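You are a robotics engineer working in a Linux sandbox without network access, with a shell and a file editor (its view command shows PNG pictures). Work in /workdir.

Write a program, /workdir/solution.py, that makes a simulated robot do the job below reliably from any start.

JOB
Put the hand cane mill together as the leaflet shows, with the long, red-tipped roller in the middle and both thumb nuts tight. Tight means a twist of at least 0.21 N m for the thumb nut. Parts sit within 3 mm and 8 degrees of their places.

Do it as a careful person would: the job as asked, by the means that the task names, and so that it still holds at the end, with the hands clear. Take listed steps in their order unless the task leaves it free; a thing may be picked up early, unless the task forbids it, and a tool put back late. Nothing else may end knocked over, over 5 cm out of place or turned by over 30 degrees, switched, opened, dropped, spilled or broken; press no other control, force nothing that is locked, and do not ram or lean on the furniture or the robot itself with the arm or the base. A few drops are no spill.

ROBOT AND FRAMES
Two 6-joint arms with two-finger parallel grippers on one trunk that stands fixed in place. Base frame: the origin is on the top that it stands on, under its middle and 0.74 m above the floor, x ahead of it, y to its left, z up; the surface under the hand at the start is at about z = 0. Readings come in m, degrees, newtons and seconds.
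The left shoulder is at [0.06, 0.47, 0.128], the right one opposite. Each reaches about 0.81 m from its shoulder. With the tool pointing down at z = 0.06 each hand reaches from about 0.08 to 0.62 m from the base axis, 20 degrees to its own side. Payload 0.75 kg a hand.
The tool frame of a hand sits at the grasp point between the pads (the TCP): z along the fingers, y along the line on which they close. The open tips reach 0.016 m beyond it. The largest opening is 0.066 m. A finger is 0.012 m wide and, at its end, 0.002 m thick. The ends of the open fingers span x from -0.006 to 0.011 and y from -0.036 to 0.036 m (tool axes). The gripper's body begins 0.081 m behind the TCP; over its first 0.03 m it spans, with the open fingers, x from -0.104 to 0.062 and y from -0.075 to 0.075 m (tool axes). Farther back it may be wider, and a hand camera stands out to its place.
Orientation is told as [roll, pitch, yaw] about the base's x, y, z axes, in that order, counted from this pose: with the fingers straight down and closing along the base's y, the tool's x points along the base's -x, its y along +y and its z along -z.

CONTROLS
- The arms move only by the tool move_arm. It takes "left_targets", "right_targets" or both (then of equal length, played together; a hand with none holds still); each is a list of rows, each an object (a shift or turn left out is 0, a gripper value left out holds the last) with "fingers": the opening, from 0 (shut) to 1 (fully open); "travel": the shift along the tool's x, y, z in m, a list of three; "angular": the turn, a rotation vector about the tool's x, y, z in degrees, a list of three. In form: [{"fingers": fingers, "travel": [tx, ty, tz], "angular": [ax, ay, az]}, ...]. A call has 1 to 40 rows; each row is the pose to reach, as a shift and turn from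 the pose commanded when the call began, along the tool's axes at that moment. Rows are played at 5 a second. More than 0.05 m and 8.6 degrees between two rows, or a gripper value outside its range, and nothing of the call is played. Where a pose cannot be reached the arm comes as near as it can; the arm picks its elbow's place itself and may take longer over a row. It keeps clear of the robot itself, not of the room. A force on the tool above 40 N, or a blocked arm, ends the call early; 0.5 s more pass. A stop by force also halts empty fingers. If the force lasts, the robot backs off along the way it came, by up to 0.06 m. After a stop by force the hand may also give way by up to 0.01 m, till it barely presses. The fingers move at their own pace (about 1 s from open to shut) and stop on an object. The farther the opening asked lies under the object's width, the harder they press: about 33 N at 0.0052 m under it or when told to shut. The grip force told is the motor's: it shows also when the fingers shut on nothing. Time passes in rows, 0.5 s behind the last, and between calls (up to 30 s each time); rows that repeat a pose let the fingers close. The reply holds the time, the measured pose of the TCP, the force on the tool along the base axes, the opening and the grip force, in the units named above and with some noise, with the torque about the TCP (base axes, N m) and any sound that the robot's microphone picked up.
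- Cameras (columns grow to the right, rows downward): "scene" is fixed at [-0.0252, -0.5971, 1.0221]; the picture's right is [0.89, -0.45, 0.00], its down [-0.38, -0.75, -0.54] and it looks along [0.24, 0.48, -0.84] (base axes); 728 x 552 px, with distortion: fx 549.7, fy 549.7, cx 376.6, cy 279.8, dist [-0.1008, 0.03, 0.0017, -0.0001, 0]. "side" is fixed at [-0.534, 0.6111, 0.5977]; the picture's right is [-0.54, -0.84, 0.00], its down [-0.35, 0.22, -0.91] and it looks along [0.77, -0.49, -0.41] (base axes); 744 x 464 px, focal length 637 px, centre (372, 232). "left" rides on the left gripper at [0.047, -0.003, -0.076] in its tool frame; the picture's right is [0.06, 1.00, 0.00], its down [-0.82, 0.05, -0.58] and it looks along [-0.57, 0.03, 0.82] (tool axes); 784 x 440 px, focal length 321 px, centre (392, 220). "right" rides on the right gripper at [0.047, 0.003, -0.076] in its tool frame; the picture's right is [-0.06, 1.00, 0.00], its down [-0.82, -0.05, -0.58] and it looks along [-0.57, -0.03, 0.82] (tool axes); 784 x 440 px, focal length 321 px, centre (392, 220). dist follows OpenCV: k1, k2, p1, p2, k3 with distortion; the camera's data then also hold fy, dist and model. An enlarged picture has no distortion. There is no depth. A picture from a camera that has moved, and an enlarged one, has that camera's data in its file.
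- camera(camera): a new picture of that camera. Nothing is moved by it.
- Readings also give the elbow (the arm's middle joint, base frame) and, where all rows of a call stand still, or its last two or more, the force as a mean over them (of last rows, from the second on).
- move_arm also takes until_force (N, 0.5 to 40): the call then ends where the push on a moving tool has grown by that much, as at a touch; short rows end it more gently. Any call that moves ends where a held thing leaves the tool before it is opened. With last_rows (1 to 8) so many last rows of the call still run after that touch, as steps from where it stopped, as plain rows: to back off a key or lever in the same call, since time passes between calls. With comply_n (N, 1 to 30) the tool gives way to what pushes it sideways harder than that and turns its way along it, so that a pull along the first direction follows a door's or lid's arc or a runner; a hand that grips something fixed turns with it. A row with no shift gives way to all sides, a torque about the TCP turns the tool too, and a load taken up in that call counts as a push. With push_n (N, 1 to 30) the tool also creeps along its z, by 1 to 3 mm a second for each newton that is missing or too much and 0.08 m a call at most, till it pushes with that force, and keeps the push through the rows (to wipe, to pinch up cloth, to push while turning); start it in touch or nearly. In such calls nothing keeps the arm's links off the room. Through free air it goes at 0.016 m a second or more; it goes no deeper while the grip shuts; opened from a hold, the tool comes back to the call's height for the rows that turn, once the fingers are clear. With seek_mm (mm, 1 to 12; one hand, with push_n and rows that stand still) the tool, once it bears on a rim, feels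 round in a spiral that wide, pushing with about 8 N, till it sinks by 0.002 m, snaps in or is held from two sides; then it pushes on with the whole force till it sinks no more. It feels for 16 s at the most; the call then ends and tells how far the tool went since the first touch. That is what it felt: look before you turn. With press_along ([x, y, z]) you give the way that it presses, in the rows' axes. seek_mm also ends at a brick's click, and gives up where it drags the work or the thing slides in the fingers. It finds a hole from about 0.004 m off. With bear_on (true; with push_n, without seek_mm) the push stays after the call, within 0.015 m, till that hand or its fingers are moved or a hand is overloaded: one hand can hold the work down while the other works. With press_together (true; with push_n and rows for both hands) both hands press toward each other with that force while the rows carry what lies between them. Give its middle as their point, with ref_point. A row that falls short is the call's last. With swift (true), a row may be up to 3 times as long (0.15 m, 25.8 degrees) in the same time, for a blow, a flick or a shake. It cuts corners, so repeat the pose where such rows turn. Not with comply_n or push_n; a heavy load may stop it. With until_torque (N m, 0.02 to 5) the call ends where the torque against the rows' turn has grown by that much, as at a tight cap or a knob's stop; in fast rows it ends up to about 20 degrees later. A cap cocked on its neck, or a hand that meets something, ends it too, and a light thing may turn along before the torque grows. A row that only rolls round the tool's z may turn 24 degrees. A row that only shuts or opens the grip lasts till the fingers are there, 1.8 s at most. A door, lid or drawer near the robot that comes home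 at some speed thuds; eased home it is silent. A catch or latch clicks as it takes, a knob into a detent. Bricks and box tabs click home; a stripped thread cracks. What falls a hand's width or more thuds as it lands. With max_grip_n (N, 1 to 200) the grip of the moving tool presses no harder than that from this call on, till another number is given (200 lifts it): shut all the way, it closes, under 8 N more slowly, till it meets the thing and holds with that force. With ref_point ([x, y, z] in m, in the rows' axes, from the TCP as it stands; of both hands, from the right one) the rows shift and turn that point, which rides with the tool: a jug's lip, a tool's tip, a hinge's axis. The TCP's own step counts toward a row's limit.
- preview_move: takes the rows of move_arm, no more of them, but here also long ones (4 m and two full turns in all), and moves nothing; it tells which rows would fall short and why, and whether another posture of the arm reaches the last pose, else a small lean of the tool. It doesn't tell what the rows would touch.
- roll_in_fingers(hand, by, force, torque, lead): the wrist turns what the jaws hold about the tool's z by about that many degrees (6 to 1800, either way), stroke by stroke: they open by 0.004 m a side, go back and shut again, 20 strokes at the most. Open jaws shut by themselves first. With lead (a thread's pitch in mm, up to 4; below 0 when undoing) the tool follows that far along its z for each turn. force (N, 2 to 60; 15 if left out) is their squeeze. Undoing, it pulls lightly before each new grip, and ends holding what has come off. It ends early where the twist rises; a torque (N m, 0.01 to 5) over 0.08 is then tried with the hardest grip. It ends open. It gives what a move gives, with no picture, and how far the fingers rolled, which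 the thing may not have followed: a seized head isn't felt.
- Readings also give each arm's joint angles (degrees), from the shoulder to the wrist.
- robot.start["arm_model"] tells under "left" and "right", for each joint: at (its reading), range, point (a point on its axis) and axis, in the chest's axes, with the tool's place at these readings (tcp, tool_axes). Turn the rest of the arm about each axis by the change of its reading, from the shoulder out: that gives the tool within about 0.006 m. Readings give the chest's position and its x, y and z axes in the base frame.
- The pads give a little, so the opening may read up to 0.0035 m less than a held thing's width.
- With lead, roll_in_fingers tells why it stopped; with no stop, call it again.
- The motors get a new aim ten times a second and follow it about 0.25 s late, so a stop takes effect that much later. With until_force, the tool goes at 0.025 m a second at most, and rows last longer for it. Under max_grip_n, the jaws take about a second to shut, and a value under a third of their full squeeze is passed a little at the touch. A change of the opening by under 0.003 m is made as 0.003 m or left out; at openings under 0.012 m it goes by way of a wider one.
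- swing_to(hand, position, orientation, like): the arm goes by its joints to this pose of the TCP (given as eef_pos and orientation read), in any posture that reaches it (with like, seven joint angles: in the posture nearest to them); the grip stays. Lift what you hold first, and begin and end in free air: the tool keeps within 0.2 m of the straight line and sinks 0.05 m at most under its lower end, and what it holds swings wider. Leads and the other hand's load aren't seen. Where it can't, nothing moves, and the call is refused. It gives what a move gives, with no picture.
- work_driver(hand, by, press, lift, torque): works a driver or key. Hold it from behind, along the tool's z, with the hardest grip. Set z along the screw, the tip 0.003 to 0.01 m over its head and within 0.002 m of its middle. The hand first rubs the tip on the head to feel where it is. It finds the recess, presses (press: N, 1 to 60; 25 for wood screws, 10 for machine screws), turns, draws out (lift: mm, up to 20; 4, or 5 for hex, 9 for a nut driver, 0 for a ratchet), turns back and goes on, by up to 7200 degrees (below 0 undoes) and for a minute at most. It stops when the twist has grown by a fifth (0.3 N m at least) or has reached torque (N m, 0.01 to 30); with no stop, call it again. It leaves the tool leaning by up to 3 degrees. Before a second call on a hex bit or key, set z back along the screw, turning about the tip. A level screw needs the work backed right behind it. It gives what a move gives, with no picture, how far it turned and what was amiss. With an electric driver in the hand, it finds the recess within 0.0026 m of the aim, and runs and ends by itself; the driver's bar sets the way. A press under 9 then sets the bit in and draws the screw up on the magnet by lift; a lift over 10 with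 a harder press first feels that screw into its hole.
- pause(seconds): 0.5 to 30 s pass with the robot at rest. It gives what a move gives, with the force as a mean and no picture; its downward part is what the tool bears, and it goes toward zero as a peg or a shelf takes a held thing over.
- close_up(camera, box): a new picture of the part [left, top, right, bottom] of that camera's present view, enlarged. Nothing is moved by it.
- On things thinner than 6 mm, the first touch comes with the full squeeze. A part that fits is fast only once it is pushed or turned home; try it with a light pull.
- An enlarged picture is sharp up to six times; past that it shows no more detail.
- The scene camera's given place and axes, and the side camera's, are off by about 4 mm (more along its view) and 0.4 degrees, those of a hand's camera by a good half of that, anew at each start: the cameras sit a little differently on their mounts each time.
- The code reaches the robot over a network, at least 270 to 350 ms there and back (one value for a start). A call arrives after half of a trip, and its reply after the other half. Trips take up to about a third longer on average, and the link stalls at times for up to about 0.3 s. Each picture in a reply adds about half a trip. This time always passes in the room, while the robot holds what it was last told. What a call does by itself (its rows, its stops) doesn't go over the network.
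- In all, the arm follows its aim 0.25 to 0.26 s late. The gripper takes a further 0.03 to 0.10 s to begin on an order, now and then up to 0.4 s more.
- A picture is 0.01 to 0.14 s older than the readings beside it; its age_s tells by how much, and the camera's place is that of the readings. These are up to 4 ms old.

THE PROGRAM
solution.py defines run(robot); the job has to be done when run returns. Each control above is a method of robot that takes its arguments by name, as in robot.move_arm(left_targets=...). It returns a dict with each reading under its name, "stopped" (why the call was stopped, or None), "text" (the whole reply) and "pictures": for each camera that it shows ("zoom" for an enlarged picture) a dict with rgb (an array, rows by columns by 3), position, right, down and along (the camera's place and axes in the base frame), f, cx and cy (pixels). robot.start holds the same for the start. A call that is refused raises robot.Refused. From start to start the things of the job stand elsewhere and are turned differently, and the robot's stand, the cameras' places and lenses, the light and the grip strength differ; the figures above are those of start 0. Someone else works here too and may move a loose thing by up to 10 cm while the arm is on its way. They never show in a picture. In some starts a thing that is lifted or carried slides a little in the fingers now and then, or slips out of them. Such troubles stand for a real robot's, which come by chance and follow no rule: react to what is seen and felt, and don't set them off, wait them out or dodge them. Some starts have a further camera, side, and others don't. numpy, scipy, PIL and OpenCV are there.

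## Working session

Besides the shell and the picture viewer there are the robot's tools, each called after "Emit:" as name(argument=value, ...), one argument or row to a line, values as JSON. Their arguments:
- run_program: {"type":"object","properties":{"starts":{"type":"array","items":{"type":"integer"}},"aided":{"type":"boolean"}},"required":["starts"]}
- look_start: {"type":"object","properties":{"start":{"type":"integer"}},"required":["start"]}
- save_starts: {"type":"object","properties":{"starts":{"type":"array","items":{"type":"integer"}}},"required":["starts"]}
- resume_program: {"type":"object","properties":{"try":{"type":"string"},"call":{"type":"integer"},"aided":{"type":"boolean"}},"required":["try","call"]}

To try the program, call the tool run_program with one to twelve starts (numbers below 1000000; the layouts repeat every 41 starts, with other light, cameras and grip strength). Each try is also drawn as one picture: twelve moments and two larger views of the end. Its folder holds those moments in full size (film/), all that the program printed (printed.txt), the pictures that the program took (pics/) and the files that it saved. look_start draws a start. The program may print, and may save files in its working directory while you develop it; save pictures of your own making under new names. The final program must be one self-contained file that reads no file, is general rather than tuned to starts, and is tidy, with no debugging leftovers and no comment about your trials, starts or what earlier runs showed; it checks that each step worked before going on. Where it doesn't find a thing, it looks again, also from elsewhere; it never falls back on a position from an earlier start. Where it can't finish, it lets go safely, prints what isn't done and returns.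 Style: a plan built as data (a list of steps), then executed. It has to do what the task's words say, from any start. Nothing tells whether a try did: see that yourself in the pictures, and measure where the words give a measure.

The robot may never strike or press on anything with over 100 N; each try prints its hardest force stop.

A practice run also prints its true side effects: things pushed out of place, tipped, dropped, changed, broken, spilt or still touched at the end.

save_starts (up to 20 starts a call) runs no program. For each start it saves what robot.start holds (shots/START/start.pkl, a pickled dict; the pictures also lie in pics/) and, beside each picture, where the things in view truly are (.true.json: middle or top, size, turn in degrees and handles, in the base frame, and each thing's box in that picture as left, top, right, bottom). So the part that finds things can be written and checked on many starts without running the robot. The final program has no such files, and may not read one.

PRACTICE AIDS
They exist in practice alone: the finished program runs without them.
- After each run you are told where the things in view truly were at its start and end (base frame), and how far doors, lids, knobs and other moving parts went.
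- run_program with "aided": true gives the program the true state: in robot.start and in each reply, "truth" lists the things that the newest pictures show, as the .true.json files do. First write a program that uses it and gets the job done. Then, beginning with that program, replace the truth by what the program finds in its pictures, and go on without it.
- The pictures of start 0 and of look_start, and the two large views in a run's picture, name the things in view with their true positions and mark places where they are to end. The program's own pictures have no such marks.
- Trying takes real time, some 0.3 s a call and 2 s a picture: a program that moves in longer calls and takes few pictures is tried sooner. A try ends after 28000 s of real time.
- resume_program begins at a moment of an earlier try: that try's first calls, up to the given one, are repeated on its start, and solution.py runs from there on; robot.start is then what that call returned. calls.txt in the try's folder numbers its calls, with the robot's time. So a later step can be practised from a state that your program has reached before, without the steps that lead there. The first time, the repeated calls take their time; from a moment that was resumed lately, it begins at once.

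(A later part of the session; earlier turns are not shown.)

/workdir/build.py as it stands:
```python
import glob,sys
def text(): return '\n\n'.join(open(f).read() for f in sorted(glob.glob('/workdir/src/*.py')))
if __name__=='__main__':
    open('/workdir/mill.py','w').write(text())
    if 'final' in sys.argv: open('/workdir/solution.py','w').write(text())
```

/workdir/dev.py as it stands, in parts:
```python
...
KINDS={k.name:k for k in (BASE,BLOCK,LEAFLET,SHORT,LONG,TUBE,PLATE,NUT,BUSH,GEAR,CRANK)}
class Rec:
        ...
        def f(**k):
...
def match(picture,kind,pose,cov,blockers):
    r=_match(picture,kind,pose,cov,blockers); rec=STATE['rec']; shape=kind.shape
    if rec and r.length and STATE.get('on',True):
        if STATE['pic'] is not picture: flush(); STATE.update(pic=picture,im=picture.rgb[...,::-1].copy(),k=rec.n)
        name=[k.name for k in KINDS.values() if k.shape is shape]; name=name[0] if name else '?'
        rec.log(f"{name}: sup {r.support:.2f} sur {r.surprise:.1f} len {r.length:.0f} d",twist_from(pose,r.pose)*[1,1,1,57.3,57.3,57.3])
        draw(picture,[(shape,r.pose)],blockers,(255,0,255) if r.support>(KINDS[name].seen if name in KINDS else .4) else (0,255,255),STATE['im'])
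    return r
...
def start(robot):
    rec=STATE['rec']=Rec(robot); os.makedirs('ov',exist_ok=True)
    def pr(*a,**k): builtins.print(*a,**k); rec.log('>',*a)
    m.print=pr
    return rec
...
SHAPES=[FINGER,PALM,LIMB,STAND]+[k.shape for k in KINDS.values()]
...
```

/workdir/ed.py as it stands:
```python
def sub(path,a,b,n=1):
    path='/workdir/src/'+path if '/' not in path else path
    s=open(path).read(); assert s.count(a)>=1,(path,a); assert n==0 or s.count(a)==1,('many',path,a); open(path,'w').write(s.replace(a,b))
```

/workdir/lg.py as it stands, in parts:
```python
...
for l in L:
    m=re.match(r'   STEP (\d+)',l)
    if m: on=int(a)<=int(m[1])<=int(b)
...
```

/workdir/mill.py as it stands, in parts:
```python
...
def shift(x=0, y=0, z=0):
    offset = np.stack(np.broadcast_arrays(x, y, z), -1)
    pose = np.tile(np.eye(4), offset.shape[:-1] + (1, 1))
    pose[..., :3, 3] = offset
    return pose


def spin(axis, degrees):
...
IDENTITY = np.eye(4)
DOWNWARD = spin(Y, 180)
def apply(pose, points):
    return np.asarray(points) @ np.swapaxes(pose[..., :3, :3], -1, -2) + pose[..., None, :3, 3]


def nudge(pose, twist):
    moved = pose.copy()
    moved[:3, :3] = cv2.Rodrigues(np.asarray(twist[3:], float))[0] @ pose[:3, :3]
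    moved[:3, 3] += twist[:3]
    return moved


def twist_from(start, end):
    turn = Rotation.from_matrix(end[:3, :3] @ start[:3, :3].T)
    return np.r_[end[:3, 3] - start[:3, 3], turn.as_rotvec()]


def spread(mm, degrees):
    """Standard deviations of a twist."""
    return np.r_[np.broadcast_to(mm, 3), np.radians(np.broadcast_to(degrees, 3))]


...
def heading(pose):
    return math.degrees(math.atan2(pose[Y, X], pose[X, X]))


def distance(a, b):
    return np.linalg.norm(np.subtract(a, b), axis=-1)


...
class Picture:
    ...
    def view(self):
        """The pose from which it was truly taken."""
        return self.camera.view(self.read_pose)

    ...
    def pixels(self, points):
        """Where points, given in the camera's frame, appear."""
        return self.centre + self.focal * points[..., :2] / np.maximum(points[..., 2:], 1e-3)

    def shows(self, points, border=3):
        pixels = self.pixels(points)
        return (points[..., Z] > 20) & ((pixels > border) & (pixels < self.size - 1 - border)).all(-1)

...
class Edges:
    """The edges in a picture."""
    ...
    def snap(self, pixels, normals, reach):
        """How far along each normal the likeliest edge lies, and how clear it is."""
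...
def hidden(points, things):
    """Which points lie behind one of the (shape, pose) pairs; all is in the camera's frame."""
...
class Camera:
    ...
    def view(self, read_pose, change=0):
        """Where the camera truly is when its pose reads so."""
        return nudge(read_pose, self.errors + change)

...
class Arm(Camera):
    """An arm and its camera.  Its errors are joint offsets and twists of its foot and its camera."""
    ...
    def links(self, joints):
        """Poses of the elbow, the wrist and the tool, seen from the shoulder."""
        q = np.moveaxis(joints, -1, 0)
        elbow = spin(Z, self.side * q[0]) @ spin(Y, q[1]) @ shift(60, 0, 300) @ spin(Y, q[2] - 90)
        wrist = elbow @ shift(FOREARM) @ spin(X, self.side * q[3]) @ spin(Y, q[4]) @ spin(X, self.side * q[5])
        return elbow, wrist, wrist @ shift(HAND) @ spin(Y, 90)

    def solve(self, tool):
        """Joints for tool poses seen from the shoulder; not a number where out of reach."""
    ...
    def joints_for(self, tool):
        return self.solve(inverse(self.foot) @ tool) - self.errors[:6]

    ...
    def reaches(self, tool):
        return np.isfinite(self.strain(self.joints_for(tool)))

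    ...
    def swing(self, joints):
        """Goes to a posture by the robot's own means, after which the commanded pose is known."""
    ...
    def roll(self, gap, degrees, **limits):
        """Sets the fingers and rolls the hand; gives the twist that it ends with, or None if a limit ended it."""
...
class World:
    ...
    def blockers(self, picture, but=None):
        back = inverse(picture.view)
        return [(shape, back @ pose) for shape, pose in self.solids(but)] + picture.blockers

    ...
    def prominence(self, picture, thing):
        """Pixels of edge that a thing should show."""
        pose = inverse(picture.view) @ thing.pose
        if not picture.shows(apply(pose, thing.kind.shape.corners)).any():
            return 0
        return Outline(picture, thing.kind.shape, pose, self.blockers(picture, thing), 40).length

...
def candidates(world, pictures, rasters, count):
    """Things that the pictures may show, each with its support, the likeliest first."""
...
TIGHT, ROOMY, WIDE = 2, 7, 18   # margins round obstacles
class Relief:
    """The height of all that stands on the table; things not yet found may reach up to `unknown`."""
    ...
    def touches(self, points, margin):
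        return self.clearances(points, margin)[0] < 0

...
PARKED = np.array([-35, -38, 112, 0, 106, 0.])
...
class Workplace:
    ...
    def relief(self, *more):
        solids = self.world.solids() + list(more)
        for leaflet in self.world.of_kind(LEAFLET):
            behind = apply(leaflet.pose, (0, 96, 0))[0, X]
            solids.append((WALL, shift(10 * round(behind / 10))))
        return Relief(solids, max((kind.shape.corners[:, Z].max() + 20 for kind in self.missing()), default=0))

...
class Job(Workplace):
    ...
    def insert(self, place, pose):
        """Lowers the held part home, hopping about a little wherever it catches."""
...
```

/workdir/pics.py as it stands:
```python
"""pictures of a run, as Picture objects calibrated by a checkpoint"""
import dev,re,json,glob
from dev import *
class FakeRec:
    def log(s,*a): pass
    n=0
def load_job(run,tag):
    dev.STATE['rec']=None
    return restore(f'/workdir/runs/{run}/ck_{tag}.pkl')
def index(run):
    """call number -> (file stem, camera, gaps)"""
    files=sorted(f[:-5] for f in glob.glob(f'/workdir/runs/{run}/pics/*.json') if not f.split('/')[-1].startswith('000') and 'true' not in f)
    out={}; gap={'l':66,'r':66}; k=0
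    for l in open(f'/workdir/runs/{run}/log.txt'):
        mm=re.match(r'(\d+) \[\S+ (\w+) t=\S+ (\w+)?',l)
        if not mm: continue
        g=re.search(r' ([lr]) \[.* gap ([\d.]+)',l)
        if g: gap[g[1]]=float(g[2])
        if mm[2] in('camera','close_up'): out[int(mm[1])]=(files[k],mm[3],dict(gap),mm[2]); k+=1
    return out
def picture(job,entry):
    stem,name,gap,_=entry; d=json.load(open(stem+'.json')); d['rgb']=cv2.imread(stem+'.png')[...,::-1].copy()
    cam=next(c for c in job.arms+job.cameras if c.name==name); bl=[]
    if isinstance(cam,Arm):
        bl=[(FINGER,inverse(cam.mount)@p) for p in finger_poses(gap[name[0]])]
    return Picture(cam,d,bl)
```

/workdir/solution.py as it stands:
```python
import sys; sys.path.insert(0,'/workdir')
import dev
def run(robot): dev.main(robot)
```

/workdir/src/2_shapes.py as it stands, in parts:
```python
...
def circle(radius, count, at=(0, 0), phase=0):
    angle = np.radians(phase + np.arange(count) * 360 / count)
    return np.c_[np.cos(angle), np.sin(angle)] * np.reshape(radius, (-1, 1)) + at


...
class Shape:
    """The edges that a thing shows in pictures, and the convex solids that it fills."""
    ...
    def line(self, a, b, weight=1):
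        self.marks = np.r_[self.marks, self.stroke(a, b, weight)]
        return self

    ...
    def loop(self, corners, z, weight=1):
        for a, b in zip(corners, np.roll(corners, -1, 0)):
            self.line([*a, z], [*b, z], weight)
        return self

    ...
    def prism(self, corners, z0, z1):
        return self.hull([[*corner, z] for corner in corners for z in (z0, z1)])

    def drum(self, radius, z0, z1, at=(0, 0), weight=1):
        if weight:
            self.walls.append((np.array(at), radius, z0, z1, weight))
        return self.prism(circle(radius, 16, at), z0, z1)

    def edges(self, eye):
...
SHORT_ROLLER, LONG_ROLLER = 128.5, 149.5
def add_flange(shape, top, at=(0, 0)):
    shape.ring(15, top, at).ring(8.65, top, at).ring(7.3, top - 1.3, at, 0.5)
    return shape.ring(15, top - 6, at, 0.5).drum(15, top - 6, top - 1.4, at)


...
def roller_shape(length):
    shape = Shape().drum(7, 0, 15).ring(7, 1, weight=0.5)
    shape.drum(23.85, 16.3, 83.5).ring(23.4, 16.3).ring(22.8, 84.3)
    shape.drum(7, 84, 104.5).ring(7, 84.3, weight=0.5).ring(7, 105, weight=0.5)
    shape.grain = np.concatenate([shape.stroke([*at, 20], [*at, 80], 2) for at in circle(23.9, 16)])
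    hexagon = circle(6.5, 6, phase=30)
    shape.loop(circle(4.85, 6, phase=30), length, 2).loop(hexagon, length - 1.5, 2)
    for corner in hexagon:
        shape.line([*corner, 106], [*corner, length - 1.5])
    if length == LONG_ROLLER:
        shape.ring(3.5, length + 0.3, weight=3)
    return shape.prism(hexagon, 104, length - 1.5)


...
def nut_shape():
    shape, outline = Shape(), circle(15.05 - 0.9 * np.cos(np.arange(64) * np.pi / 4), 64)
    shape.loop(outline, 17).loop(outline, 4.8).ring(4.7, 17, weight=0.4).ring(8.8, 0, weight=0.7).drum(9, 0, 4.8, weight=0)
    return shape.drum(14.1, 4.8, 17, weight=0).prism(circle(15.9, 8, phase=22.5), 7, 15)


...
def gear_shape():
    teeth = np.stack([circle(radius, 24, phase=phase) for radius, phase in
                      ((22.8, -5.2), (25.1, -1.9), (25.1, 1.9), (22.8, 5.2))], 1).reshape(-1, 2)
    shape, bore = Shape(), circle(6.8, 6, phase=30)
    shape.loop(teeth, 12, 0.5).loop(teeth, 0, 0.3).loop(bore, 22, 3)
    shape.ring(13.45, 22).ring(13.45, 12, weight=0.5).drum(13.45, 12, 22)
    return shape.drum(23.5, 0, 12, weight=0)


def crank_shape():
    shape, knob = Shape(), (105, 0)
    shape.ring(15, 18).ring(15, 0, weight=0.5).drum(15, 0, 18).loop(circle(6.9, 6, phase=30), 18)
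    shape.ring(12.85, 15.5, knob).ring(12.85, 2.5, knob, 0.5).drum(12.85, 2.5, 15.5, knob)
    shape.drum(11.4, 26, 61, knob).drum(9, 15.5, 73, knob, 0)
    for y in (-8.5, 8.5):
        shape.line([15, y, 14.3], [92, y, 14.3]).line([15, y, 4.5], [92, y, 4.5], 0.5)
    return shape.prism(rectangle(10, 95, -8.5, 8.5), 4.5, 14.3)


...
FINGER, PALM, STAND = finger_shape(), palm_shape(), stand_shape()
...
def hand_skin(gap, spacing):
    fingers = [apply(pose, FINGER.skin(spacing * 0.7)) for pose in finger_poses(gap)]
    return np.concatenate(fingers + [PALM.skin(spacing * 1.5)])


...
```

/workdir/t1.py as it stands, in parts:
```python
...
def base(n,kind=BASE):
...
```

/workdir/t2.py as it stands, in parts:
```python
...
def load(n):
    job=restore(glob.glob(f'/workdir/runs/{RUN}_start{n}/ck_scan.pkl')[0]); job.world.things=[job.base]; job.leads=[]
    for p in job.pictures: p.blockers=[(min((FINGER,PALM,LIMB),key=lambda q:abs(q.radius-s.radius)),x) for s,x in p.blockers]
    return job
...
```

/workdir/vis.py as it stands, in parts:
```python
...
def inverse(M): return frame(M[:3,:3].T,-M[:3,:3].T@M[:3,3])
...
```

View /workdir/tmp/v.jpg

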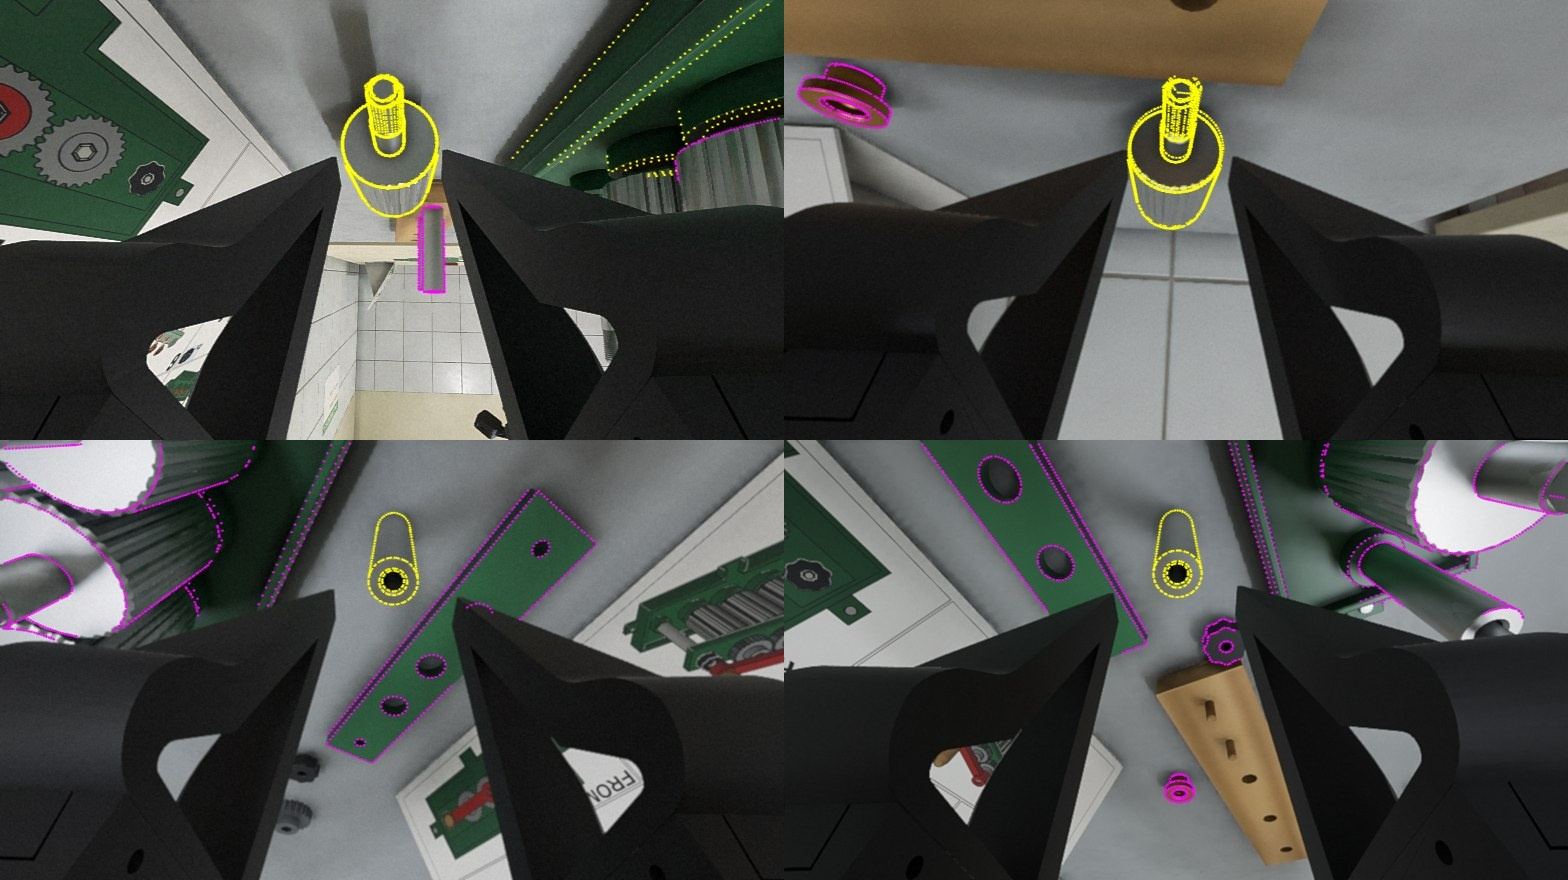

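```bash
cd /workdir; cat > geo3.py <<'E'
"""refit roller dimensions from pictures in which it stands upright at a known height"""
from pics import *
data=[]
for s in (3,1,6,2,16,13):
    run=f'035_start{s}'; tags=sorted(int(f.split('_')[-1][:-4]) for f in glob.glob(f'runs/{run}/ck_[0-9]*.pkl')); job=load_job(run,min(tags[-1],5)); ix=index(run)
    n=0; step=0; ch=None; k=0
    for l in open(f'runs/{run}/log.txt'):
        mm=re.match(r'(\d+) \[',l)
        if mm: n=int(mm[1])
        mm=re.match(r'   STEP (\d+)',l)
        if mm: step=int(mm[1])
        if not 3<=step<=5: continue
        mm=re.match(r'   CHOOSE (\w+ roller) \[(.*)\] (\d+)/(\S+)',l)
        if mm: ch=(KINDS[mm[1]],np.array(mm[2].split(),float),int(mm[3])); k=0
        if l.startswith('   LOAD') and ch and ch[2]==0:
            k+=1
            if k==1:
                calls=[c for c in ix if c<=n][-2:]
                for c,tag in zip(calls,('spot','grip')): data.append((run,c,tag,ch[0],shift(*ch[1][:2]),picture(job,ix[c])))
        if l.startswith('   SEATED'):
            y={3:0,4:PITCH,5:-PITCH}[step]; data.append((run,n,'seat',ch[0],job.base.pose@shift(0,y,ROLLER_SEAT),picture(job,ix[n])))
fits=[]
for run,c,tag,kind,pose,p in data:
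    back=inverse(p.view); ax=np.kron(np.eye(2),back[:3,:3]); cov=ax@np.diag(spread((2.5,2.5,.15),(.15,.15,4))**2)@ax.T
    r=max((match(p,kind,back@pose@spin(Z,t),cov,p.blockers) for t in kind.yaws),key=lambda r:r.merit)
    cov2=ax@np.diag(spread((2.5,2.5,3),(2,2,3))**2)@ax.T; f=match(p,kind,r.pose,cov2,p.blockers); tw=twist_from(r.pose,f.pose)*[1,1,1,57.3,57.3,57.3]
    print(run[4:],c,tag,kind.name[:5],f'{r.support:.2f} {r.surprise:.1f} free {f.support:.2f}',tw.round(1),'dz %.1f'%((p.view@f.pose)[2,3]-pose[2,3]))
    fits.append((tag,kind.name,r.pose,p.rgb,p.focal,p.centre,[(SHAPES.index(s),q) for s,q in p.blockers],back[:3,:3]))
pickle.dump(fits,open('tmp/rollerfits.pkl','wb'))
E
python3 geo3.py
```

```text
start3 132 spot long  0.46 0.9 free 0.46 [ 0.   0.7 -0.5 -0.4 -0.3  0.3] dz 0.9
start3 137 grip long  0.44 1.2 free 0.45 [ 0.8 -0.1 -0.1  0.1  0.3  0.1] dz 0.1
start3 152 seat long  0.48 1.4 free 0.50 [-1.   0.1  3.7 -0.3 -0.7  0.1] dz -2.2
start3 156 spot short 0.37 0.6 free 0.44 [ 0.8  1.3  3.2 -1.   0.5 -0.1] dz -1.8
start3 161 grip short 0.45 1.8 free 0.42 [-0.6 -1.2 -0.9  0.7 -0.6  0.3] dz 0.1
start3 178 seat short 0.49 1.2 free 0.51 [-0.6  1.  -1.  -0.2 -0.6  0.1] dz 1.5
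start3 182 spot short 0.39 1.3 free 0.41 [-0.6  0.9 -0.8 -0.5 -1.2  0.5] dz 1.2
start3 187 grip short 0.38 1.6 free 0.38 [1.4 0.4 2.9 0.2 0.6 0.5] dz -1.4
start3 204 seat short 0.46 0.9 free 0.50 [ 0.1  1.6 -0.  -1.  -0.2  0.2] dz 1.4
start1 239 spot long  0.43 1.0 free 0.49 [ 0.1  1.4 -1.8 -0.8  0.2 -0.2] dz 2.4
start1 244 grip long  0.49 1.4 free 0.50 [-0.1  0.2  0.1 -0.2 -0.1  0.1] dz 0.3
start1 261 seat long  0.49 1.0 free 0.49 [ 0.1 -0.1  0.1  0.1 -0.4  0.4] dz -0.2
start1 265 spot short 0.44 0.7 free 0.46 [ 0.   0.6 -0.3 -0.3  0.4 -0.4] dz 0.6
start1 270 grip short 0.38 2.9 free 0.43 [ 0.3  0.7  0.3 -0.5 -0.3  0.5] dz 0.1
start1 287 seat short 0.38 0.8 free 0.46 [ 0.2  2.6 -1.9 -1.  -0.2  0.3] dz 3.2
numpy/linalg/_linalg.py:2431: RuntimeWarning: invalid value encountered in det
  r = _umath_linalg.det(a, signature=signature)
Traceback (most recent call last):
  File "/workdir/geo3.py", line 26, in <module>
    cov2=ax@np.diag(spread((2.5,2.5,3),(2,2,3))**2)@ax.T; f=match(p,kind,r.pose,cov2,p.blockers); tw=twist_from(r.pose,f.pose)*[1,1,1,57.3,57.3,57.3]
                                                                                                     ~~~~~~~~~~^^^^^^^^^^^^^^^
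  File "/workdir/mill.py", line 66, in twist_from
    turn = Rotation.from_matrix(end[:3, :3] @ start[:3, :3].T)
  File "scipy/spatial/transform/_rotation.pyx", line 1159, in scipy.spatial.transform._rotation.Rotation.from_matrix
numpy.linalg.LinAlgError: SVD did not converge
```

```bash
cd /workdir; python3 - <<'E'
from pics import *
import collections
for s in (3,1,6,2,16,13):
    run=f'035_start{s}'; ix=index(run)
    bad=[(c,e[0].split('/')[-1],e[1],e[3]) for c,e in ix.items() if (e[0].split('_')[-1]!=(e[1] if e[3]=='camera' else 'zoom'))]
    print(s,len(ix),len(glob.glob(f'runs/{run}/pics/*.png')),bad[:3])
E
ls runs/035_start6/pics | sed -n '1,24p' | tr '\n' ' '
```

```text
3 172 176 []
1 378 382 []
6 259 263 [(76, '1001_right', 'scene', 'close_up'), (78, '1004_right', 'side', 'close_up'), (80, '1009_right', 'side', 'close_up')]
2 188 192 []
16 230 234 []
13 366 370 [(75, '1000_left', 'scene', 'close_up'), (76, '1003_left', 'scene', 'close_up'), (78, '1013_left', 'scene', 'close_up')]
000_left.json 000_left.png 000_right.json 000_right.png 000_scene.json 000_scene.png 000_side.json 000_side.png 011_scene.json 011_scene.png 012_side.json 012_side.png 013_zoom.json 013_zoom.png 014_scene.json 014_scene.png 015_side.json 015_side.png 016_zoom.json 016_zoom.png 017_zoom.json 017_zoom.png 021_left.json 021_left.png 
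```

```bash
cd /workdir; python3 - <<'E'
s=open('pics.py').read()
s=s.replace("and 'true' not in f)","and 'true' not in f)\n    files.sort(key=lambda f:int(f.split('/')[-1].split('_')[0]))")
open('pics.py','w').write(s)
E
python3 geo3.py > tmp/o.txt; tail -42 tmp/o.txt | grep -v spot
```

```text
start1 261 seat long  0.49 1.0 free 0.49 [ 0.1 -0.1  0.1  0.1 -0.4  0.4] dz -0.2
start1 270 grip short 0.38 2.9 free 0.43 [ 0.3  0.7  0.3 -0.5 -0.3  0.5] dz 0.1
start1 287 seat short 0.38 0.8 free 0.46 [ 0.2  2.6 -1.9 -1.  -0.2  0.3] dz 3.2
start6 204 grip long  0.45 1.8 free 0.47 [ 0.9  0.8  0.8 -0.3  0.5 -0.3] dz -0.5
start6 222 seat long  0.46 1.4 free 0.48 [ 0.  -0.3  1.4  0.  -0.2  0.4] dz -1.4
start6 232 grip short 0.42 1.7 free 0.42 [-0.   2.5  2.  -1.3 -0.2  0.2] dz -0.1
start6 247 seat short 0.36 1.1 free 0.45 [ 0.9  1.2  1.8 -0.8  0.3  0.2] dz -0.8
start6 307 grip short 0.48 2.0 free 0.49 [ 0.2  0.5 -0.1 -0.3  0.2 -0.1] dz 0.5
start6 323 seat short 0.47 0.7 free 0.51 [-0.4  1.6 -1.1 -0.7  0.1 -0.4] dz 2.0
start2 182 seat long  0.39 1.5 free 0.42 [ 0.3  1.1  1.3 -0.6  0.4 -0.5] dz -0.6
start2 207 grip short 0.33 1.4 free 0.38 [ 1.5  0.5  1.9 -0.3  0.6  0.3] dz -1.5
start2 224 seat short 0.38 1.7 free 0.47 [-0.1  0.8  2.4 -0.8  0.   0. ] dz -1.7
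start2 234 grip short 0.39 1.8 free 0.39 [ 1.3  1.7  0.9 -0.9  0.3  0.7] dz 0.4
start2 252 seat short 0.33 0.4 free 0.41 [-0.7  1.7  3.6 -1.3 -0.5  0.2] dz -1.7
start16 198 grip long  0.48 1.1 free 0.47 [ 0.2  0.5  0.2 -0.3 -0.   0.1] dz 0.3
start16 216 seat long  0.50 0.9 free 0.53 [ 0.1 -0.5  1.5  0.1  0.1 -0.1] dz -1.5
start16 227 grip short 0.40 1.6 free 0.41 [-0.1  0.1  0.2 -0.2  0.2 -0.2] dz 0.0
start16 244 seat short 0.59 1.2 free 0.63 [ 0.1  1.5  0.2 -1.   0.4 -0.3] dz 1.2
start16 252 grip short 0.49 1.5 free 0.50 [-1.5  1.6  1.8 -0.8 -0.6 -0.3] dz -0.6
start16 279 grip short 0.40 1.0 free 0.41 [ 0.   0.7 -0.  -0.4 -0.2  0.3] dz 0.4
start16 294 seat short 0.42 1.7 free 0.46 [-0.9  1.9  2.8 -1.2 -1.   0.5] dz -0.8
start13 227 grip long  0.40 1.9 free 0.43 [-0.4 -2.9 -1.5  1.2  0.6 -2. ] dz 0.2
start13 400 grip long  0.50 2.8 free 0.52 [-0.1  0.3  0.1 -0.3  0.  -0. ] dz 0.6
start13 417 seat long  0.53 1.5 free 0.57 [ 0.2 -0.5  2.1  0.1 -0.5  0.5] dz -1.8
start13 427 grip short 0.34 1.6 free 0.38 [-0.1  1.5 -0.3 -1.1  0.9 -0.9] dz 1.4
start13 444 seat short 0.46 1.1 free 0.48 [ 0.1  0.6 -0.  -0.4 -0.7  0.7] dz 0.5
start13 540 grip short 0.41 1.4 free 0.44 [ 0.2  2.1  2.3 -1.1  0.3 -0.3] dz -1.0
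start13 561 seat short 0.52 0.6 free 0.53 [ 0.1  0.4 -0.7 -0.1  0.   0. ] dz 0.8
```

```bash
cd /workdir; cat > geo4.py <<'E'
from pics import *
fits=pickle.load(open('tmp/rollerfits.pkl','rb'))
P0=dict(Ls=128.5,Ll=149.5,R=6.5,Rt=4.85,hc=1.5,dot=3.5,dz=.3,jz=105,jr=7,tz=84.3,tr=22.8,br=23.85,bz=16.3,bzr=23.4,fz=84.3,fr=7)
def groups(P,long,eye):
    L=P['Ll' if long else 'Ls']; G={}
    def ring(r,z,n=60):
        a=np.arange(n)*2*np.pi/n; return np.c_[r*np.cos(a),r*np.sin(a),0*a+z,-np.sin(a),np.cos(a),0*a]
    def seg(a,b,n):
        a,b=np.array(a,float),np.array(b,float); t=(np.arange(n)+.5)/n; return np.c_[a+np.outer(t,b-a),np.tile((b-a)/np.linalg.norm(b-a),(n,1))]
    def hexa(r,z):
        h=circle(r,6,phase=30); return np.concatenate([seg([*a,z],[*b,z],5) for a,b in zip(h,np.roll(h,-1,0))])
    def wall(r,z0,z1):
        d=np.hypot(*eye[:2]); o=[]
        for s in(1,-1):
            a=np.arctan2(eye[1],eye[0])+s*np.arccos(min(1,r/d)); o.append(seg([r*np.cos(a),r*np.sin(a),z0],[r*np.cos(a),r*np.sin(a),z1],20))
        return np.concatenate(o) if d>30 else np.zeros((0,6))
    G['tip']=hexa(P['Rt'],L); G['hex']=hexa(P['R'],L-P['hc']); G['corn']=np.concatenate([seg([*c,107],[*c,L-2],10) for c in circle(P['R'],6,phase=30)])
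    if long: G['dot']=ring(P['dot'],L+P['dz'],30)
    G['jt']=ring(P['jr'],P['jz'],30); G['foot']=ring(P['fr'],P['fz'],30); G['jw']=wall(P['jr'],86,103)
    G['top']=ring(P['tr'],P['tz'],100); G['wall']=wall(P['br'],18,82); G['bot']=ring(P['bzr'],P['bz'],60)
    return G
class Pic(Picture):
    def __init__(s,rgb,f,c): s.rgb,s.focal,s.centre,s.size,s.blockers=rgb,f,c,np.array(rgb.shape[1::-1]),[]
E_=m.Edges.__wrapped__
D=[dict(tag=t,long=n[0]=='l',pose=pose,p=(p:=Pic(rgb,f,c)),e=E_(p),bl=[(SHAPES[i],q) for i,q in bl],ax=ax) for t,n,pose,rgb,f,c,bl,ax in fits]
for d in D: d['e'].fields=None
P=dict(P0); keys=list(P)
for it in range(8):
    H=np.eye(len(keys))/1.0**2; g=np.array([P0[k]-P[k] for k in keys]); st={}; back=[]
    for d in D:
        pose,p=d['pose'],d['p']; eye=inverse(pose)[:3,3]; G=groups(P,d['long'],eye); M=np.concatenate(list(G.values())); names=np.concatenate([[k]*len(v) for k,v in G.items()])
        shape=roller_shape(P['Ll' if d['long'] else 'Ls']) if it==0 else d['shape']; d['shape']=shape
        Mo=np.concatenate(list(groups(P0,d['long'],eye).values()))
        pts=apply(pose,M[:,:3]); vis=p.shows(pts)&~hidden(apply(pose,Mo[:,:3]),[(shape,pose)]+d['bl'])
        u=p.pixels(pts); t=p.pixels(pts+.01*M[:,3:]@pose[:3,:3].T)-u; n=t[:,::-1]*(-1,1)/np.linalg.norm(t,axis=1,keepdims=True)
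        reach=[2.5,2,1.5,1.5,1.2,1,1,1][it]; off,cl=d['e'].snap(u,n,reach); w=vis*cl*np.clip(1-(off/reach/2)**2,0,1)**2
        J=np.stack([((p.pixels(apply(pose,np.concatenate(list(groups({**P,k:P[k]+.01},d['long'],eye).values()))[:,:3]))-u)*n).sum(1)/.01 for k in keys],1)
        ax=np.kron(np.eye(2),d['ax']); K=np.stack([((p.pixels(apply(nudge(pose,ax[:,i]*1e-4),M[:,:3]))-u)*n).sum(1)/1e-4 for i in range(6)],1)
        A=K.T*w@K+np.diag(1/spread((3,3,.15),(.1,.1,3))**2)*4; B=J.T*w@K; b=K.T*w@off; prior=np.diag(1/spread((3,3,.15),(.1,.1,3))**2)*4@d.get('acc',np.zeros(6))*[0,0,1,1,1,0]; b=b-prior
        H+=J.T*w@J-B@inverse(A)@B.T; g+=J.T*w@off-B@inverse(A)@b; back.append((A,B,b,ax))
        for k in G: s=st.setdefault(k,[0,0]); s[0]+=w[names==k].sum(); s[1]+=vis[names==k].sum()
    x=np.linalg.solve(H,g)
    for k,v in zip(keys,x): P[k]+=v
    for d,(A,B,b,ax) in zip(D,back): y=np.linalg.solve(A,b-B.T@x); d['pose']=nudge(d['pose'],ax@y); d['acc']=d.get('acc',0)+y
    if it in(0,3,7): print(it,{k:round(float(v),2) for k,v in P.items()}); print({k:round(float(a/max(b,1)),2) for k,(a,b) in st.items()})
print(dict(zip(keys,np.sqrt(np.diag(inverse(H))).round(2).tolist())))
E
python3 geo4.py
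```

```text
0 {'Ls': 128.78, 'Ll': 149.63, 'R': 6.5, 'Rt': 4.83, 'hc': 1.89, 'dot': 3.4, 'dz': 0.21, 'jz': 105.49, 'jr': 6.88, 'tz': 84.67, 'tr': 22.96, 'br': 23.79, 'bz': 17.0, 'bzr': 23.41, 'fz': 84.73, 'fr': 6.76}
{'tip': 0.64, 'hex': 0.64, 'corn': 0.76, 'dot': 0.84, 'jt': 0.56, 'foot': 0.48, 'jw': 0.64, 'top': 0.6, 'wall': 0.63, 'bot': 0.44}
3 {'Ls': 128.6, 'Ll': 149.53, 'R': 6.51, 'Rt': 4.84, 'hc': 1.99, 'dot': 3.37, 'dz': 0.2, 'jz': 105.49, 'jr': 6.92, 'tz': 84.29, 'tr': 23.32, 'br': 23.86, 'bz': 17.31, 'bzr': 23.49, 'fz': 85.98, 'fr': 6.9}
{'tip': 0.6, 'hex': 0.61, 'corn': 0.71, 'dot': 0.8, 'jt': 0.52, 'foot': 0.51, 'jw': 0.58, 'top': 0.52, 'wall': 0.59, 'bot': 0.38}
7 {'Ls': 128.39, 'Ll': 149.47, 'R': 6.51, 'Rt': 4.83, 'hc': 2.0, 'dot': 3.36, 'dz': 0.21, 'jz': 105.28, 'jr': 6.98, 'tz': 84.05, 'tr': 23.52, 'br': 23.93, 'bz': 17.39, 'bzr': 23.6, 'fz': 85.77, 'fr': 6.94}
{'tip': 0.55, 'hex': 0.56, 'corn': 0.67, 'dot': 0.72, 'jt': 0.47, 'foot': 0.48, 'jw': 0.51, 'top': 0.44, 'wall': 0.55, 'bot': 0.35}
{'Ls': 0.06, 'Ll': 0.05, 'R': 0.01, 'Rt': 0.01, 'hc': 0.02, 'dot': 0.02, 'dz': 0.03, 'jz': 0.1, 'jr': 0.01, 'tz': 0.11, 'tr': 0.02, 'br': 0.03, 'bz': 0.48, 'bzr': 0.08, 'fz': 0.15, 'fr': 0.04}
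```

```bash
cd /workdir; python3 - <<'E'
from ed import sub
sub('2_shapes.py','''    shape.drum(23.85, 16.3, 83.5).ring(23.4, 16.3).ring(22.8, 84.3)
    shape.drum(7, 84, 104.5).ring(7, 84.3, weight=0.5).ring(7, 105, weight=0.5)''','''    shape.drum(23.9, 16.3, 83.5).ring(23.5, 16.3).ring(23.5, 84.1)
    shape.drum(7, 84, 104.5).ring(7, 85.8, weight=0.5).ring(7, 105.3, weight=0.5)''')
sub('2_shapes.py','''    shape.loop(circle(4.85, 6, phase=30), length, 2).loop(hexagon, length - 1.5, 2)
    for corner in hexagon:
        shape.line([*corner, 106], [*corner, length - 1.5])
    if length == LONG_ROLLER:
        shape.ring(3.5, length + 0.3, weight=3)
    return shape.prism(hexagon, 104, length - 1.5)''','''    shape.loop(circle(4.83, 6, phase=30), length, 2).loop(hexagon, length - 2, 2)
    for corner in hexagon:
        shape.line([*corner, 106], [*corner, length - 2])
    if length == LONG_ROLLER:
        shape.ring(3.36, length + 0.2, weight=3)
    return shape.prism(hexagon, 104, length - 2)''')
E
python3 build.py; cp tmp/o.txt tmp/o_old.txt; python3 geo3.py > tmp/o.txt; cat > st3.py <<'E'
import re,sys,numpy as np
np.set_printoptions(precision=2,suppress=True)
for f in sys.argv[1:]:
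    R={}
    for l in open(f):
        m=re.match(r'\S+ \d+ (\w+) (\w+) +(\S+) \S+ free (\S+) \[(.*)\] dz (\S+)',l)
        if m: R.setdefault((m[1],m[2]),[]).append([float(m[3]),float(m[4]),*map(float,m[5].split()),float(m[6])])
    print(f)
    for k,v in R.items(): v=np.array(v); print(k,len(v),v.mean(0),'rms',np.sqrt((v[:,2:]**2).mean(0)))
E
python3 st3.py tmp/o_old.txt tmp/o.txt; grep "start13 227" tmp/o.txt
```

```text
tmp/o_old.txt
('spot', 'long') 6 [ 0.46  0.49 -0.17  0.33  0.58 -0.28 -0.03  0.05 -0.25] rms [0.57 0.89 1.44 0.47 0.53 0.4  1.6 ]
('grip', 'long') 6 [ 0.46  0.47  0.22 -0.2  -0.07  0.03  0.22 -0.33  0.17] rms [0.53 1.25 0.7  0.54 0.34 0.83 0.37]
('seat', 'long') 6 [ 0.47  0.5  -0.05 -0.03  1.68 -0.1  -0.22  0.13 -1.28] rms [0.44 0.55 2.   0.28 0.43 0.37 1.45]
('spot', 'short') 12 [ 0.41  0.45 -0.02  1.22  0.78 -0.73  0.07 -0.14  0.14] rms [0.78 1.43 2.02 0.82 0.57 0.55 1.83]
('grip', 'short') 12 [ 0.41  0.42  0.22  0.92  0.92 -0.5   0.1   0.08 -0.14] rms [0.85 1.34 1.48 0.75 0.47 0.44 0.82]
('seat', 'short') 11 [ 0.44  0.49 -0.11  1.35  0.55 -0.77 -0.22  0.14  0.51] rms [0.5  1.48 1.81 0.86 0.47 0.33 1.59]
tmp/o.txt
('spot', 'long') 6 [ 0.52  0.54  0.05  0.58 -0.13 -0.28  0.03  0.03  0.42] rms [0.27 0.85 1.07 0.43 0.17 0.18 1.04]
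('grip', 'long') 6 [ 0.52  0.55 -0.23 -0.22 -0.57  0.03 -0.03 -0.18  0.53] rms [0.54 0.46 0.94 0.14 0.24 0.5  0.61]
('seat', 'long') 6 [ 0.54  0.54 -0.07 -0.68  0.47  0.28  0.   -0.02 -0.83] rms [0.15 0.95 0.55 0.43 0.26 0.32 1.07]
('spot', 'short') 12 [ 0.48  0.49 -0.06  0.38 -0.29 -0.16 -0.   -0.12  0.49] rms [0.18 0.47 0.56 0.23 0.39 0.5  0.7 ]
('grip', 'short') 12 [ 0.49  0.5   0.05  0.02 -0.06 -0.02  0.08 -0.07  0.06] rms [0.2  0.25 0.29 0.19 0.14 0.23 0.42]
('seat', 'short') 11 [ 0.53  0.55  0.2  -0.19  0.78 -0.01  0.04  0.1  -0.75] rms [0.43 0.39 0.92 0.17 0.36 0.35 0.98]
start13 227 grip long  0.49 3.1 free 0.55 [-0.7 -0.1 -0.6  0.   0.2 -1.2] dz 0.9
```

```bash
cd /workdir; cat > geo5.py <<'E'
"""collect close views of parts at known heights"""
from pics import *
out=[]
for s in (3,6,2,16,13):
    run=f'035_start{s}'; ix=index(run); tags=sorted(int(f.split('_')[-1][:-4]) for f in glob.glob(f'runs/{run}/ck_[0-9]*.pkl'))
    n=0; step=0; calls={}; seated={}
    for l in open(f'runs/{run}/log.txt'):
        mm=re.match(r'(\d+) \[',l)
        if mm:
            n=int(mm[1])
            if n in ix: calls.setdefault(step,[]).append(n)
        mm=re.match(r'   STEP (\d+)',l)
        if mm: step=int(mm[1])
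        if l.startswith('   SEATED'): seated[step]=n
    for step in range(6,20):
        if step not in tags: continue
        before,after=load_job(run,step-1),load_job(run,step)
        for c in calls[step]:
            job=after if c==seated.get(step) else before; p=picture(job,ix[c]); W=job.world
            if not isinstance(p.camera,Arm) or ix[c][3]!='camera': continue
            for t in W.things:
                if t.kind not in (TUBE,NUT,BUSH,GEAR,CRANK,PLATE) or not t.upright: continue
                z=t.pose[2,3]; pose=t.pose
                if t.fitted:
                    pl=next(k for k,v in job.fitted.items() if v is t); z=pl.seat if t.kind is not NUT else PLATE_TOP
                else: z=0 if z<10 else 21.7
                pose=shift(pose[0,3],pose[1,3],z)@spin(Z,heading(pose)); back=inverse(p.view)
                if np.linalg.norm((back@pose)[:3,3])>210 or W.prominence(p,t)<250: continue
                ax=np.kron(np.eye(2),back[:3,:3]); bl=W.blockers(p,t)
                r=match(p,t.kind,back@pose,ax@np.diag(spread((2,2,.15),(.15,.15,3))**2)@ax.T,bl)
                if r.support>t.kind.seen-.05 and r.surprise<2.5:
                    tag='seat' if t.fitted else 'grip' if ix[c][2][ix[c][1][0]]<35 and np.linalg.norm(r.pose[:3,3])<135 else 'table'
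                    out.append((tag,t.kind.name,r.pose,ix[c][0],p.focal,p.centre,[(SHAPES.index(s),q) for s,q in bl],back[:3,:3],r.support))
pickle.dump(out,open('tmp/partfits.pkl','wb'))
print(Counter((o[1],o[0]) for o in out))
E
time python3 geo5.py
cat > geo6.py <<'E'
"""per-ring corrections (dr, dz) of a part's shape"""
from pics import *
import sys
name=sys.argv[1]; kind=KINDS[name]
loops=[]; _loop=Shape.loop
def loop(s,corners,z,weight=1):
    a=len(s.marks); _loop(s,corners,z,weight); c=np.mean(corners,0); loops.append((a,len(s.marks),c,distance(corners,c).max(),z,len(corners))); return s
Shape.loop=loop; shape={TUBE:tube_shape,NUT:nut_shape,BUSH:bush_shape,GEAR:gear_shape,CRANK:crank_shape,PLATE:plate_shape}[kind]()
class Pic(Picture):
    def __init__(s,rgb,f,c): s.rgb,s.focal,s.centre,s.size,s.blockers=rgb,f,c,np.array(rgb.shape[1::-1]),[]
F=[o for o in pickle.load(open('tmp/partfits.pkl','rb')) if o[1]==name and (len(sys.argv)<3 or o[0] in sys.argv[2])]
F=sorted(F,key=lambda o:np.linalg.norm(o[2][:3,3]))[:70]; D=[]
for tag,n,pose,stem,f,c,bl,ax,sup in F:
    p=Pic(cv2.imread(stem+'.png')[...,::-1].copy(),f,c); e=m.Edges.__wrapped__(p); e.fields=e.clear=None; p.rgb=None
    eye=inverse(pose)[:3,3]; M=shape.edges(eye); G=np.zeros((len(M),3,2*len(loops)+len(shape.walls))); grp=np.full(len(M),-1)
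    for i,(a,b,cc,r,z,_) in enumerate(loops): G[a:b,:2,2*i]=(M[a:b,:2]-cc)/r; G[a:b,2,2*i+1]=1; grp[a:b]=i
    for j,(at,r,z0,z1,w) in enumerate(shape.walls):
        k=(np.arange(len(M))>=len(shape.marks))&(abs(distance(M[:,:2],at)-r)<.01)&(M[:,2]>z0)&(M[:,2]<z1); G[k,:2,2*len(loops)+j]=(M[k,:2]-at)/r; grp[k]=len(loops)+j
    pts=apply(pose,M[:,:3]); vis=p.shows(pts)&~hidden(pts,[(shape,pose)]+[(SHAPES[i],q) for i,q in bl])
    if vis.sum()>20: D.append(dict(p=p,e=e,pose=pose,M=M[vis],G=G[vis],grp=grp[vis],ax=np.kron(np.eye(2),ax),acc=np.zeros(6)))
x=np.zeros(D[0]['G'].shape[2]); pr=np.diag(1/spread((3,3,.2),(.15,.15,3))**2)*4
for reach in (2.5,2,2,1.5,1.5,1.2,1,1):
    H=np.eye(len(x))*4; g=-4*x; back=[]; st=np.zeros((len(loops)+len(shape.walls),2))
    for d in D:
        p,pose=d['p'],d['pose']; Q=d['M'][:,:3]+d['G']@x; pts=apply(pose,Q); u=p.pixels(pts); t=p.pixels(pts+.01*d['M'][:,3:6]@pose[:3,:3].T)-u; n=t[:,::-1]*(-1,1)/np.linalg.norm(t,axis=1,keepdims=True)
        off,cl=d['e'].snap(u,n,reach); w=cl*np.clip(1-(off/reach/2)**2,0,1)**2
        J=np.stack([((p.pixels(apply(pose,Q+.01*d['G'][...,k]))-u)*n).sum(1)/.01 for k in range(len(x))],1)
        K=np.stack([((p.pixels(apply(nudge(pose,d['ax'][:,i]*1e-4),Q))-u)*n).sum(1)/1e-4 for i in range(6)],1)
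        A=K.T*w@K+pr; B=J.T*w@K; b=K.T*w@off-pr@d['acc']*[0,0,1,1,1,0]
        H+=J.T*w@J-B@inverse(A)@B.T; g+=J.T*w@off-B@inverse(A)@b; back.append((A,B,b))
        for i in range(len(st)): st[i]+=w[d['grp']==i].sum(),(d['grp']==i).sum()
    dx=np.linalg.solve(H,g); x+=dx
    for d,(A,B,b) in zip(D,back): y=np.linalg.solve(A,b-B.T@dx); d['pose']=nudge(d['pose'],d['ax']@y); d['acc']+=y
sd=np.sqrt(np.diag(inverse(H))); print(name,len(D),'views')
for i,(a,b,c,r,z,k) in enumerate(loops): print(f'  loop{k} at {c.round()} r {r:.2f}{x[2*i]:+.2f}({sd[2*i]:.2f}) z {z:.1f}{x[2*i+1]:+.2f}({sd[2*i+1]:.2f}) w {shape.marks[a,6]} found {st[i,0]/max(st[i,1],1):.2f} of {st[i,1]:.0f}')
for j,(at,r,z0,z1,w) in enumerate(shape.walls): k=2*len(loops)+j; i=len(loops)+j; print(f'  wall r {r}{x[k]:+.2f}({sd[k]:.2f}) z {z0}..{z1} found {st[i,0]/max(st[i,1],1):.2f} of {st[i,1]:.0f}')
E
for k in "spacer tube" "thumb nut" "bronze bush" gear crank; do python3 geo6.py "$k"; done
```

```text
Counter({('bridge plate', 'seat'): 94, ('bronze bush', 'seat'): 67, ('gear', 'seat'): 49, ('thumb nut', 'seat'): 40, ('gear', 'table'): 35, ('spacer tube', 'table'): 25, ('bronze bush', 'table'): 18, ('bronze bush', 'grip'): 13, ('thumb nut', 'table'): 12, ('gear', 'grip'): 12, ('bridge plate', 'table'): 11, ('thumb nut', 'grip'): 10, ('spacer tube', 'seat'): 9, ('crank', 'table'): 9, ('crank', 'grip'): 4, ('crank', 'seat'): 4})
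spacer tube 34 views
  loop84 at [-0. -0.] r 10.00-0.09(0.04) z 0.0-0.60(0.28) w 1.0 found 0.47 of 1366
  loop48 at [-0.  0.] r 5.70+0.00(0.50) z 0.0+0.00(0.50) w 1.0 found 0.00 of 0
  loop37 at [0. 0.] r 4.45+0.00(0.50) z 1.0+0.00(0.50) w 0.5 found 0.00 of 0
  loop84 at [-0. -0.] r 10.00+0.09(0.02) z 79.0-0.23(0.12) w 1.0 found 0.66 of 2495
  loop48 at [-0.  0.] r 5.70+0.03(0.01) z 79.0+0.38(0.12) w 1.0 found 0.56 of 1481
  loop37 at [0. 0.] r 4.45+0.08(0.01) z 78.0-0.31(0.13) w 0.5 found 0.69 of 1104
  wall r 10-0.02(0.02) z 1.2..77.8 found 0.48 of 6205
thumb nut 62 views
  loop64 at [-0.  0.] r 15.95-0.03(0.02) z 17.0-0.41(0.11) w 1.0 found 0.68 of 7535
  loop64 at [-0.  0.] r 15.95+0.02(0.02) z 4.8+0.01(0.14) w 1.0 found 0.61 of 3012
  loop39 at [-0. -0.] r 4.70+0.08(0.01) z 17.0-0.03(0.12) w 0.4 found 0.54 of 2373
  loop74 at [-0. -0.] r 8.80+0.01(0.39) z 0.0-0.00(0.36) w 0.7 found 0.23 of 14
bronze bush 70 views
  loop126 at [-0. -0.] r 15.00-0.00(0.02) z 18.0-0.50(0.12) w 1.0 found 0.80 of 7991
  loop72 at [ 0. -0.] r 8.65-0.19(0.01) z 18.0+0.02(0.12) w 1.0 found 0.62 of 4138
  loop61 at [0. 0.] r 7.30+0.25(0.01) z 16.7-0.60(0.12) w 0.5 found 0.55 of 3234
  loop126 at [-0. -0.] r 15.00-0.06(0.02) z 12.0-0.19(0.14) w 0.5 found 0.62 of 3741
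  loop84 at [-0. -0.] r 10.00+0.42(0.14) z 0.7-0.28(0.30) w 0.7 found 0.72 of 174
  loop71 at [-0.  0.] r 8.50+0.00(0.50) z 0.0+0.00(0.50) w 0.7 found 0.00 of 0
  loop84 at [-0. -0.] r 10.00+0.00(0.50) z 12.0+0.00(0.50) w 0.5 found 0.00 of 0
  wall r 15-0.08(0.02) z 12..16.6 found 0.78 of 638
  wall r 10+0.00(0.50) z 1.4..12 found 0.00 of 0
gear 70 views
  loop96 at [-0. -0.] r 25.10+0.28(0.02) z 12.0+0.15(0.11) w 0.5 found 0.66 of 16141
  loop96 at [-0. -0.] r 25.10+0.23(0.03) z 0.0+0.28(0.13) w 0.3 found 0.32 of 5819
  loop6 at [-0. -0.] r 6.80-0.02(0.01) z 22.0+0.16(0.10) w 3.0 found 0.66 of 3006
  loop113 at [-0. -0.] r 13.45+0.04(0.01) z 22.0+0.14(0.10) w 1.0 found 0.71 of 6685
  loop113 at [-0. -0.] r 13.45+0.03(0.02) z 12.0+0.14(0.12) w 0.5 found 0.67 of 3148
  wall r 13.45-0.07(0.02) z 12..22 found 0.60 of 1415
crank 17 views
  loop126 at [-0. -0.] r 15.00+0.02(0.02) z 18.0+0.05(0.11) w 1.0 found 0.77 of 1383
  loop126 at [-0. -0.] r 15.00-0.14(0.05) z 0.0-0.07(0.20) w 0.5 found 0.61 of 344
  loop6 at [-0. -0.] r 6.90-0.10(0.02) z 18.0+0.18(0.11) w 1.0 found 0.80 of 643
  loop108 at [105.  -0.] r 12.85+0.16(0.03) z 15.5-0.29(0.07) w 1.0 found 0.48 of 608
  loop108 at [105.  -0.] r 12.85-0.09(0.06) z 2.5-1.90(0.13) w 0.5 found 0.61 of 248
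  wall r 15-0.13(0.03) z 0..18 found 0.72 of 403
  wall r 12.85-0.15(0.04) z 2.5..15.5 found 0.86 of 225
  wall r 11.4-0.20(0.02) z 26..61 found 0.72 of 618
real	0m20.915s
user	0m20.173s
sys	0m0.392s
```

```bash
cd /workdir; python3 - <<'E'
from ed import sub
sub('2_shapes.py','shape.loop(outline, 17).loop(outline, 4.8).ring(4.7, 17, weight=0.4)','shape.loop(outline, 16.6).loop(outline, 4.8).ring(4.75, 17, weight=0.4)')
sub('2_shapes.py','shape.ring(15, top, at).ring(8.65, top, at).ring(7.3, top - 1.3, at, 0.5)','shape.ring(15, top - 0.3, at).ring(8.55, top, at).ring(7.45, top - 1.6, at, 0.5)')
sub('2_shapes.py','((22.8, -5.2), (25.1, -1.9), (25.1, 1.9), (22.8, 5.2))','((23, -5.2), (25.35, -1.9), (25.35, 1.9), (23, 5.2))')
sub('2_shapes.py','.ring(12.85, 2.5, knob, 0.5).drum(12.85, 2.5, 15.5, knob)','.ring(12.85, 0.5, knob, 0.5).drum(12.85, 0.5, 15.5, knob)')
sub('2_shapes.py','loop(circle(6.9, 6, phase=30), 18)','loop(circle(6.8, 6, phase=30), 18)')
E
python3 build.py
cp solution.py wrapper.py
cat > solution.py <<'E'
import sys; sys.path.insert(0,'/workdir')
import dev
from dev import *
def run(robot):
    arm=Arm(robot,'left'); other=Arm(robot,'right'); other.swing(PARKED); arm.swing(np.array([10,-30,110,0,100,0.]))
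    rng=np.random.default_rng(int(robot.start['left_eef_pos'][0]*1e5)); relief=Relief([(STAND,IDENTITY)]); out=[]; t0=time.time()
    while len(out)<700 and time.time()-t0<400:
        if len(out)%3: r,a=rng.uniform(115,200),np.radians(rng.uniform(-75,60)); p=(60+r*np.cos(a),470+r*np.sin(a))
        else: r,a=rng.uniform(70,170),np.radians(rng.uniform(-20,100)); p=(r*np.cos(a),r*np.sin(a))
        gap=int(rng.choice([32,48,66])); d=rng.uniform(0,360)
        tool=shift(*p,rng.choice([24,30,60,110]))@spin(Z,d)@spin(Y,rng.choice([0,7,14,21,29,37,45])*rng.choice([-1,1]))@DOWNWARD
        ways=np.array([shift(z=120)@tool@shift(z=-55),tool@shift(z=-55),tool])
        if not arm.reaches(ways[1:]).all() or relief.touches(apply(tool,hand_skin(gap,7)),TIGHT): continue
        q0=arm.solve(inverse(arm.shoulder)@arm.aim); q1=arm.joints_for(ways[1]); qs=[q0+(q1-q0)*k for k in (.25,.5,.75,1)]
        rows=[]
        for aim in [*(arm.shoulder@arm.links(np.array(qs))[-1]),tool]:
            tw=twist_from(IDENTITY,inverse(arm.aim)@aim); rows.append(dict(travel=(tw[:3]/1000).tolist(),angular=np.degrees(tw[3:]).tolist(),fingers=gap/66))
        try: text=robot.preview_move(left_targets=rows)['text']
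        except robot.Refused as e: text='REFUSED '+str(e)
        out.append((tool,gap,text))
    pickle.dump(out,open('guard.pkl','wb')); print(len(out))
E
cat wrapper.py
```

```text
import sys; sys.path.insert(0,'/workdir')
import dev
def run(robot): dev.main(robot)
```

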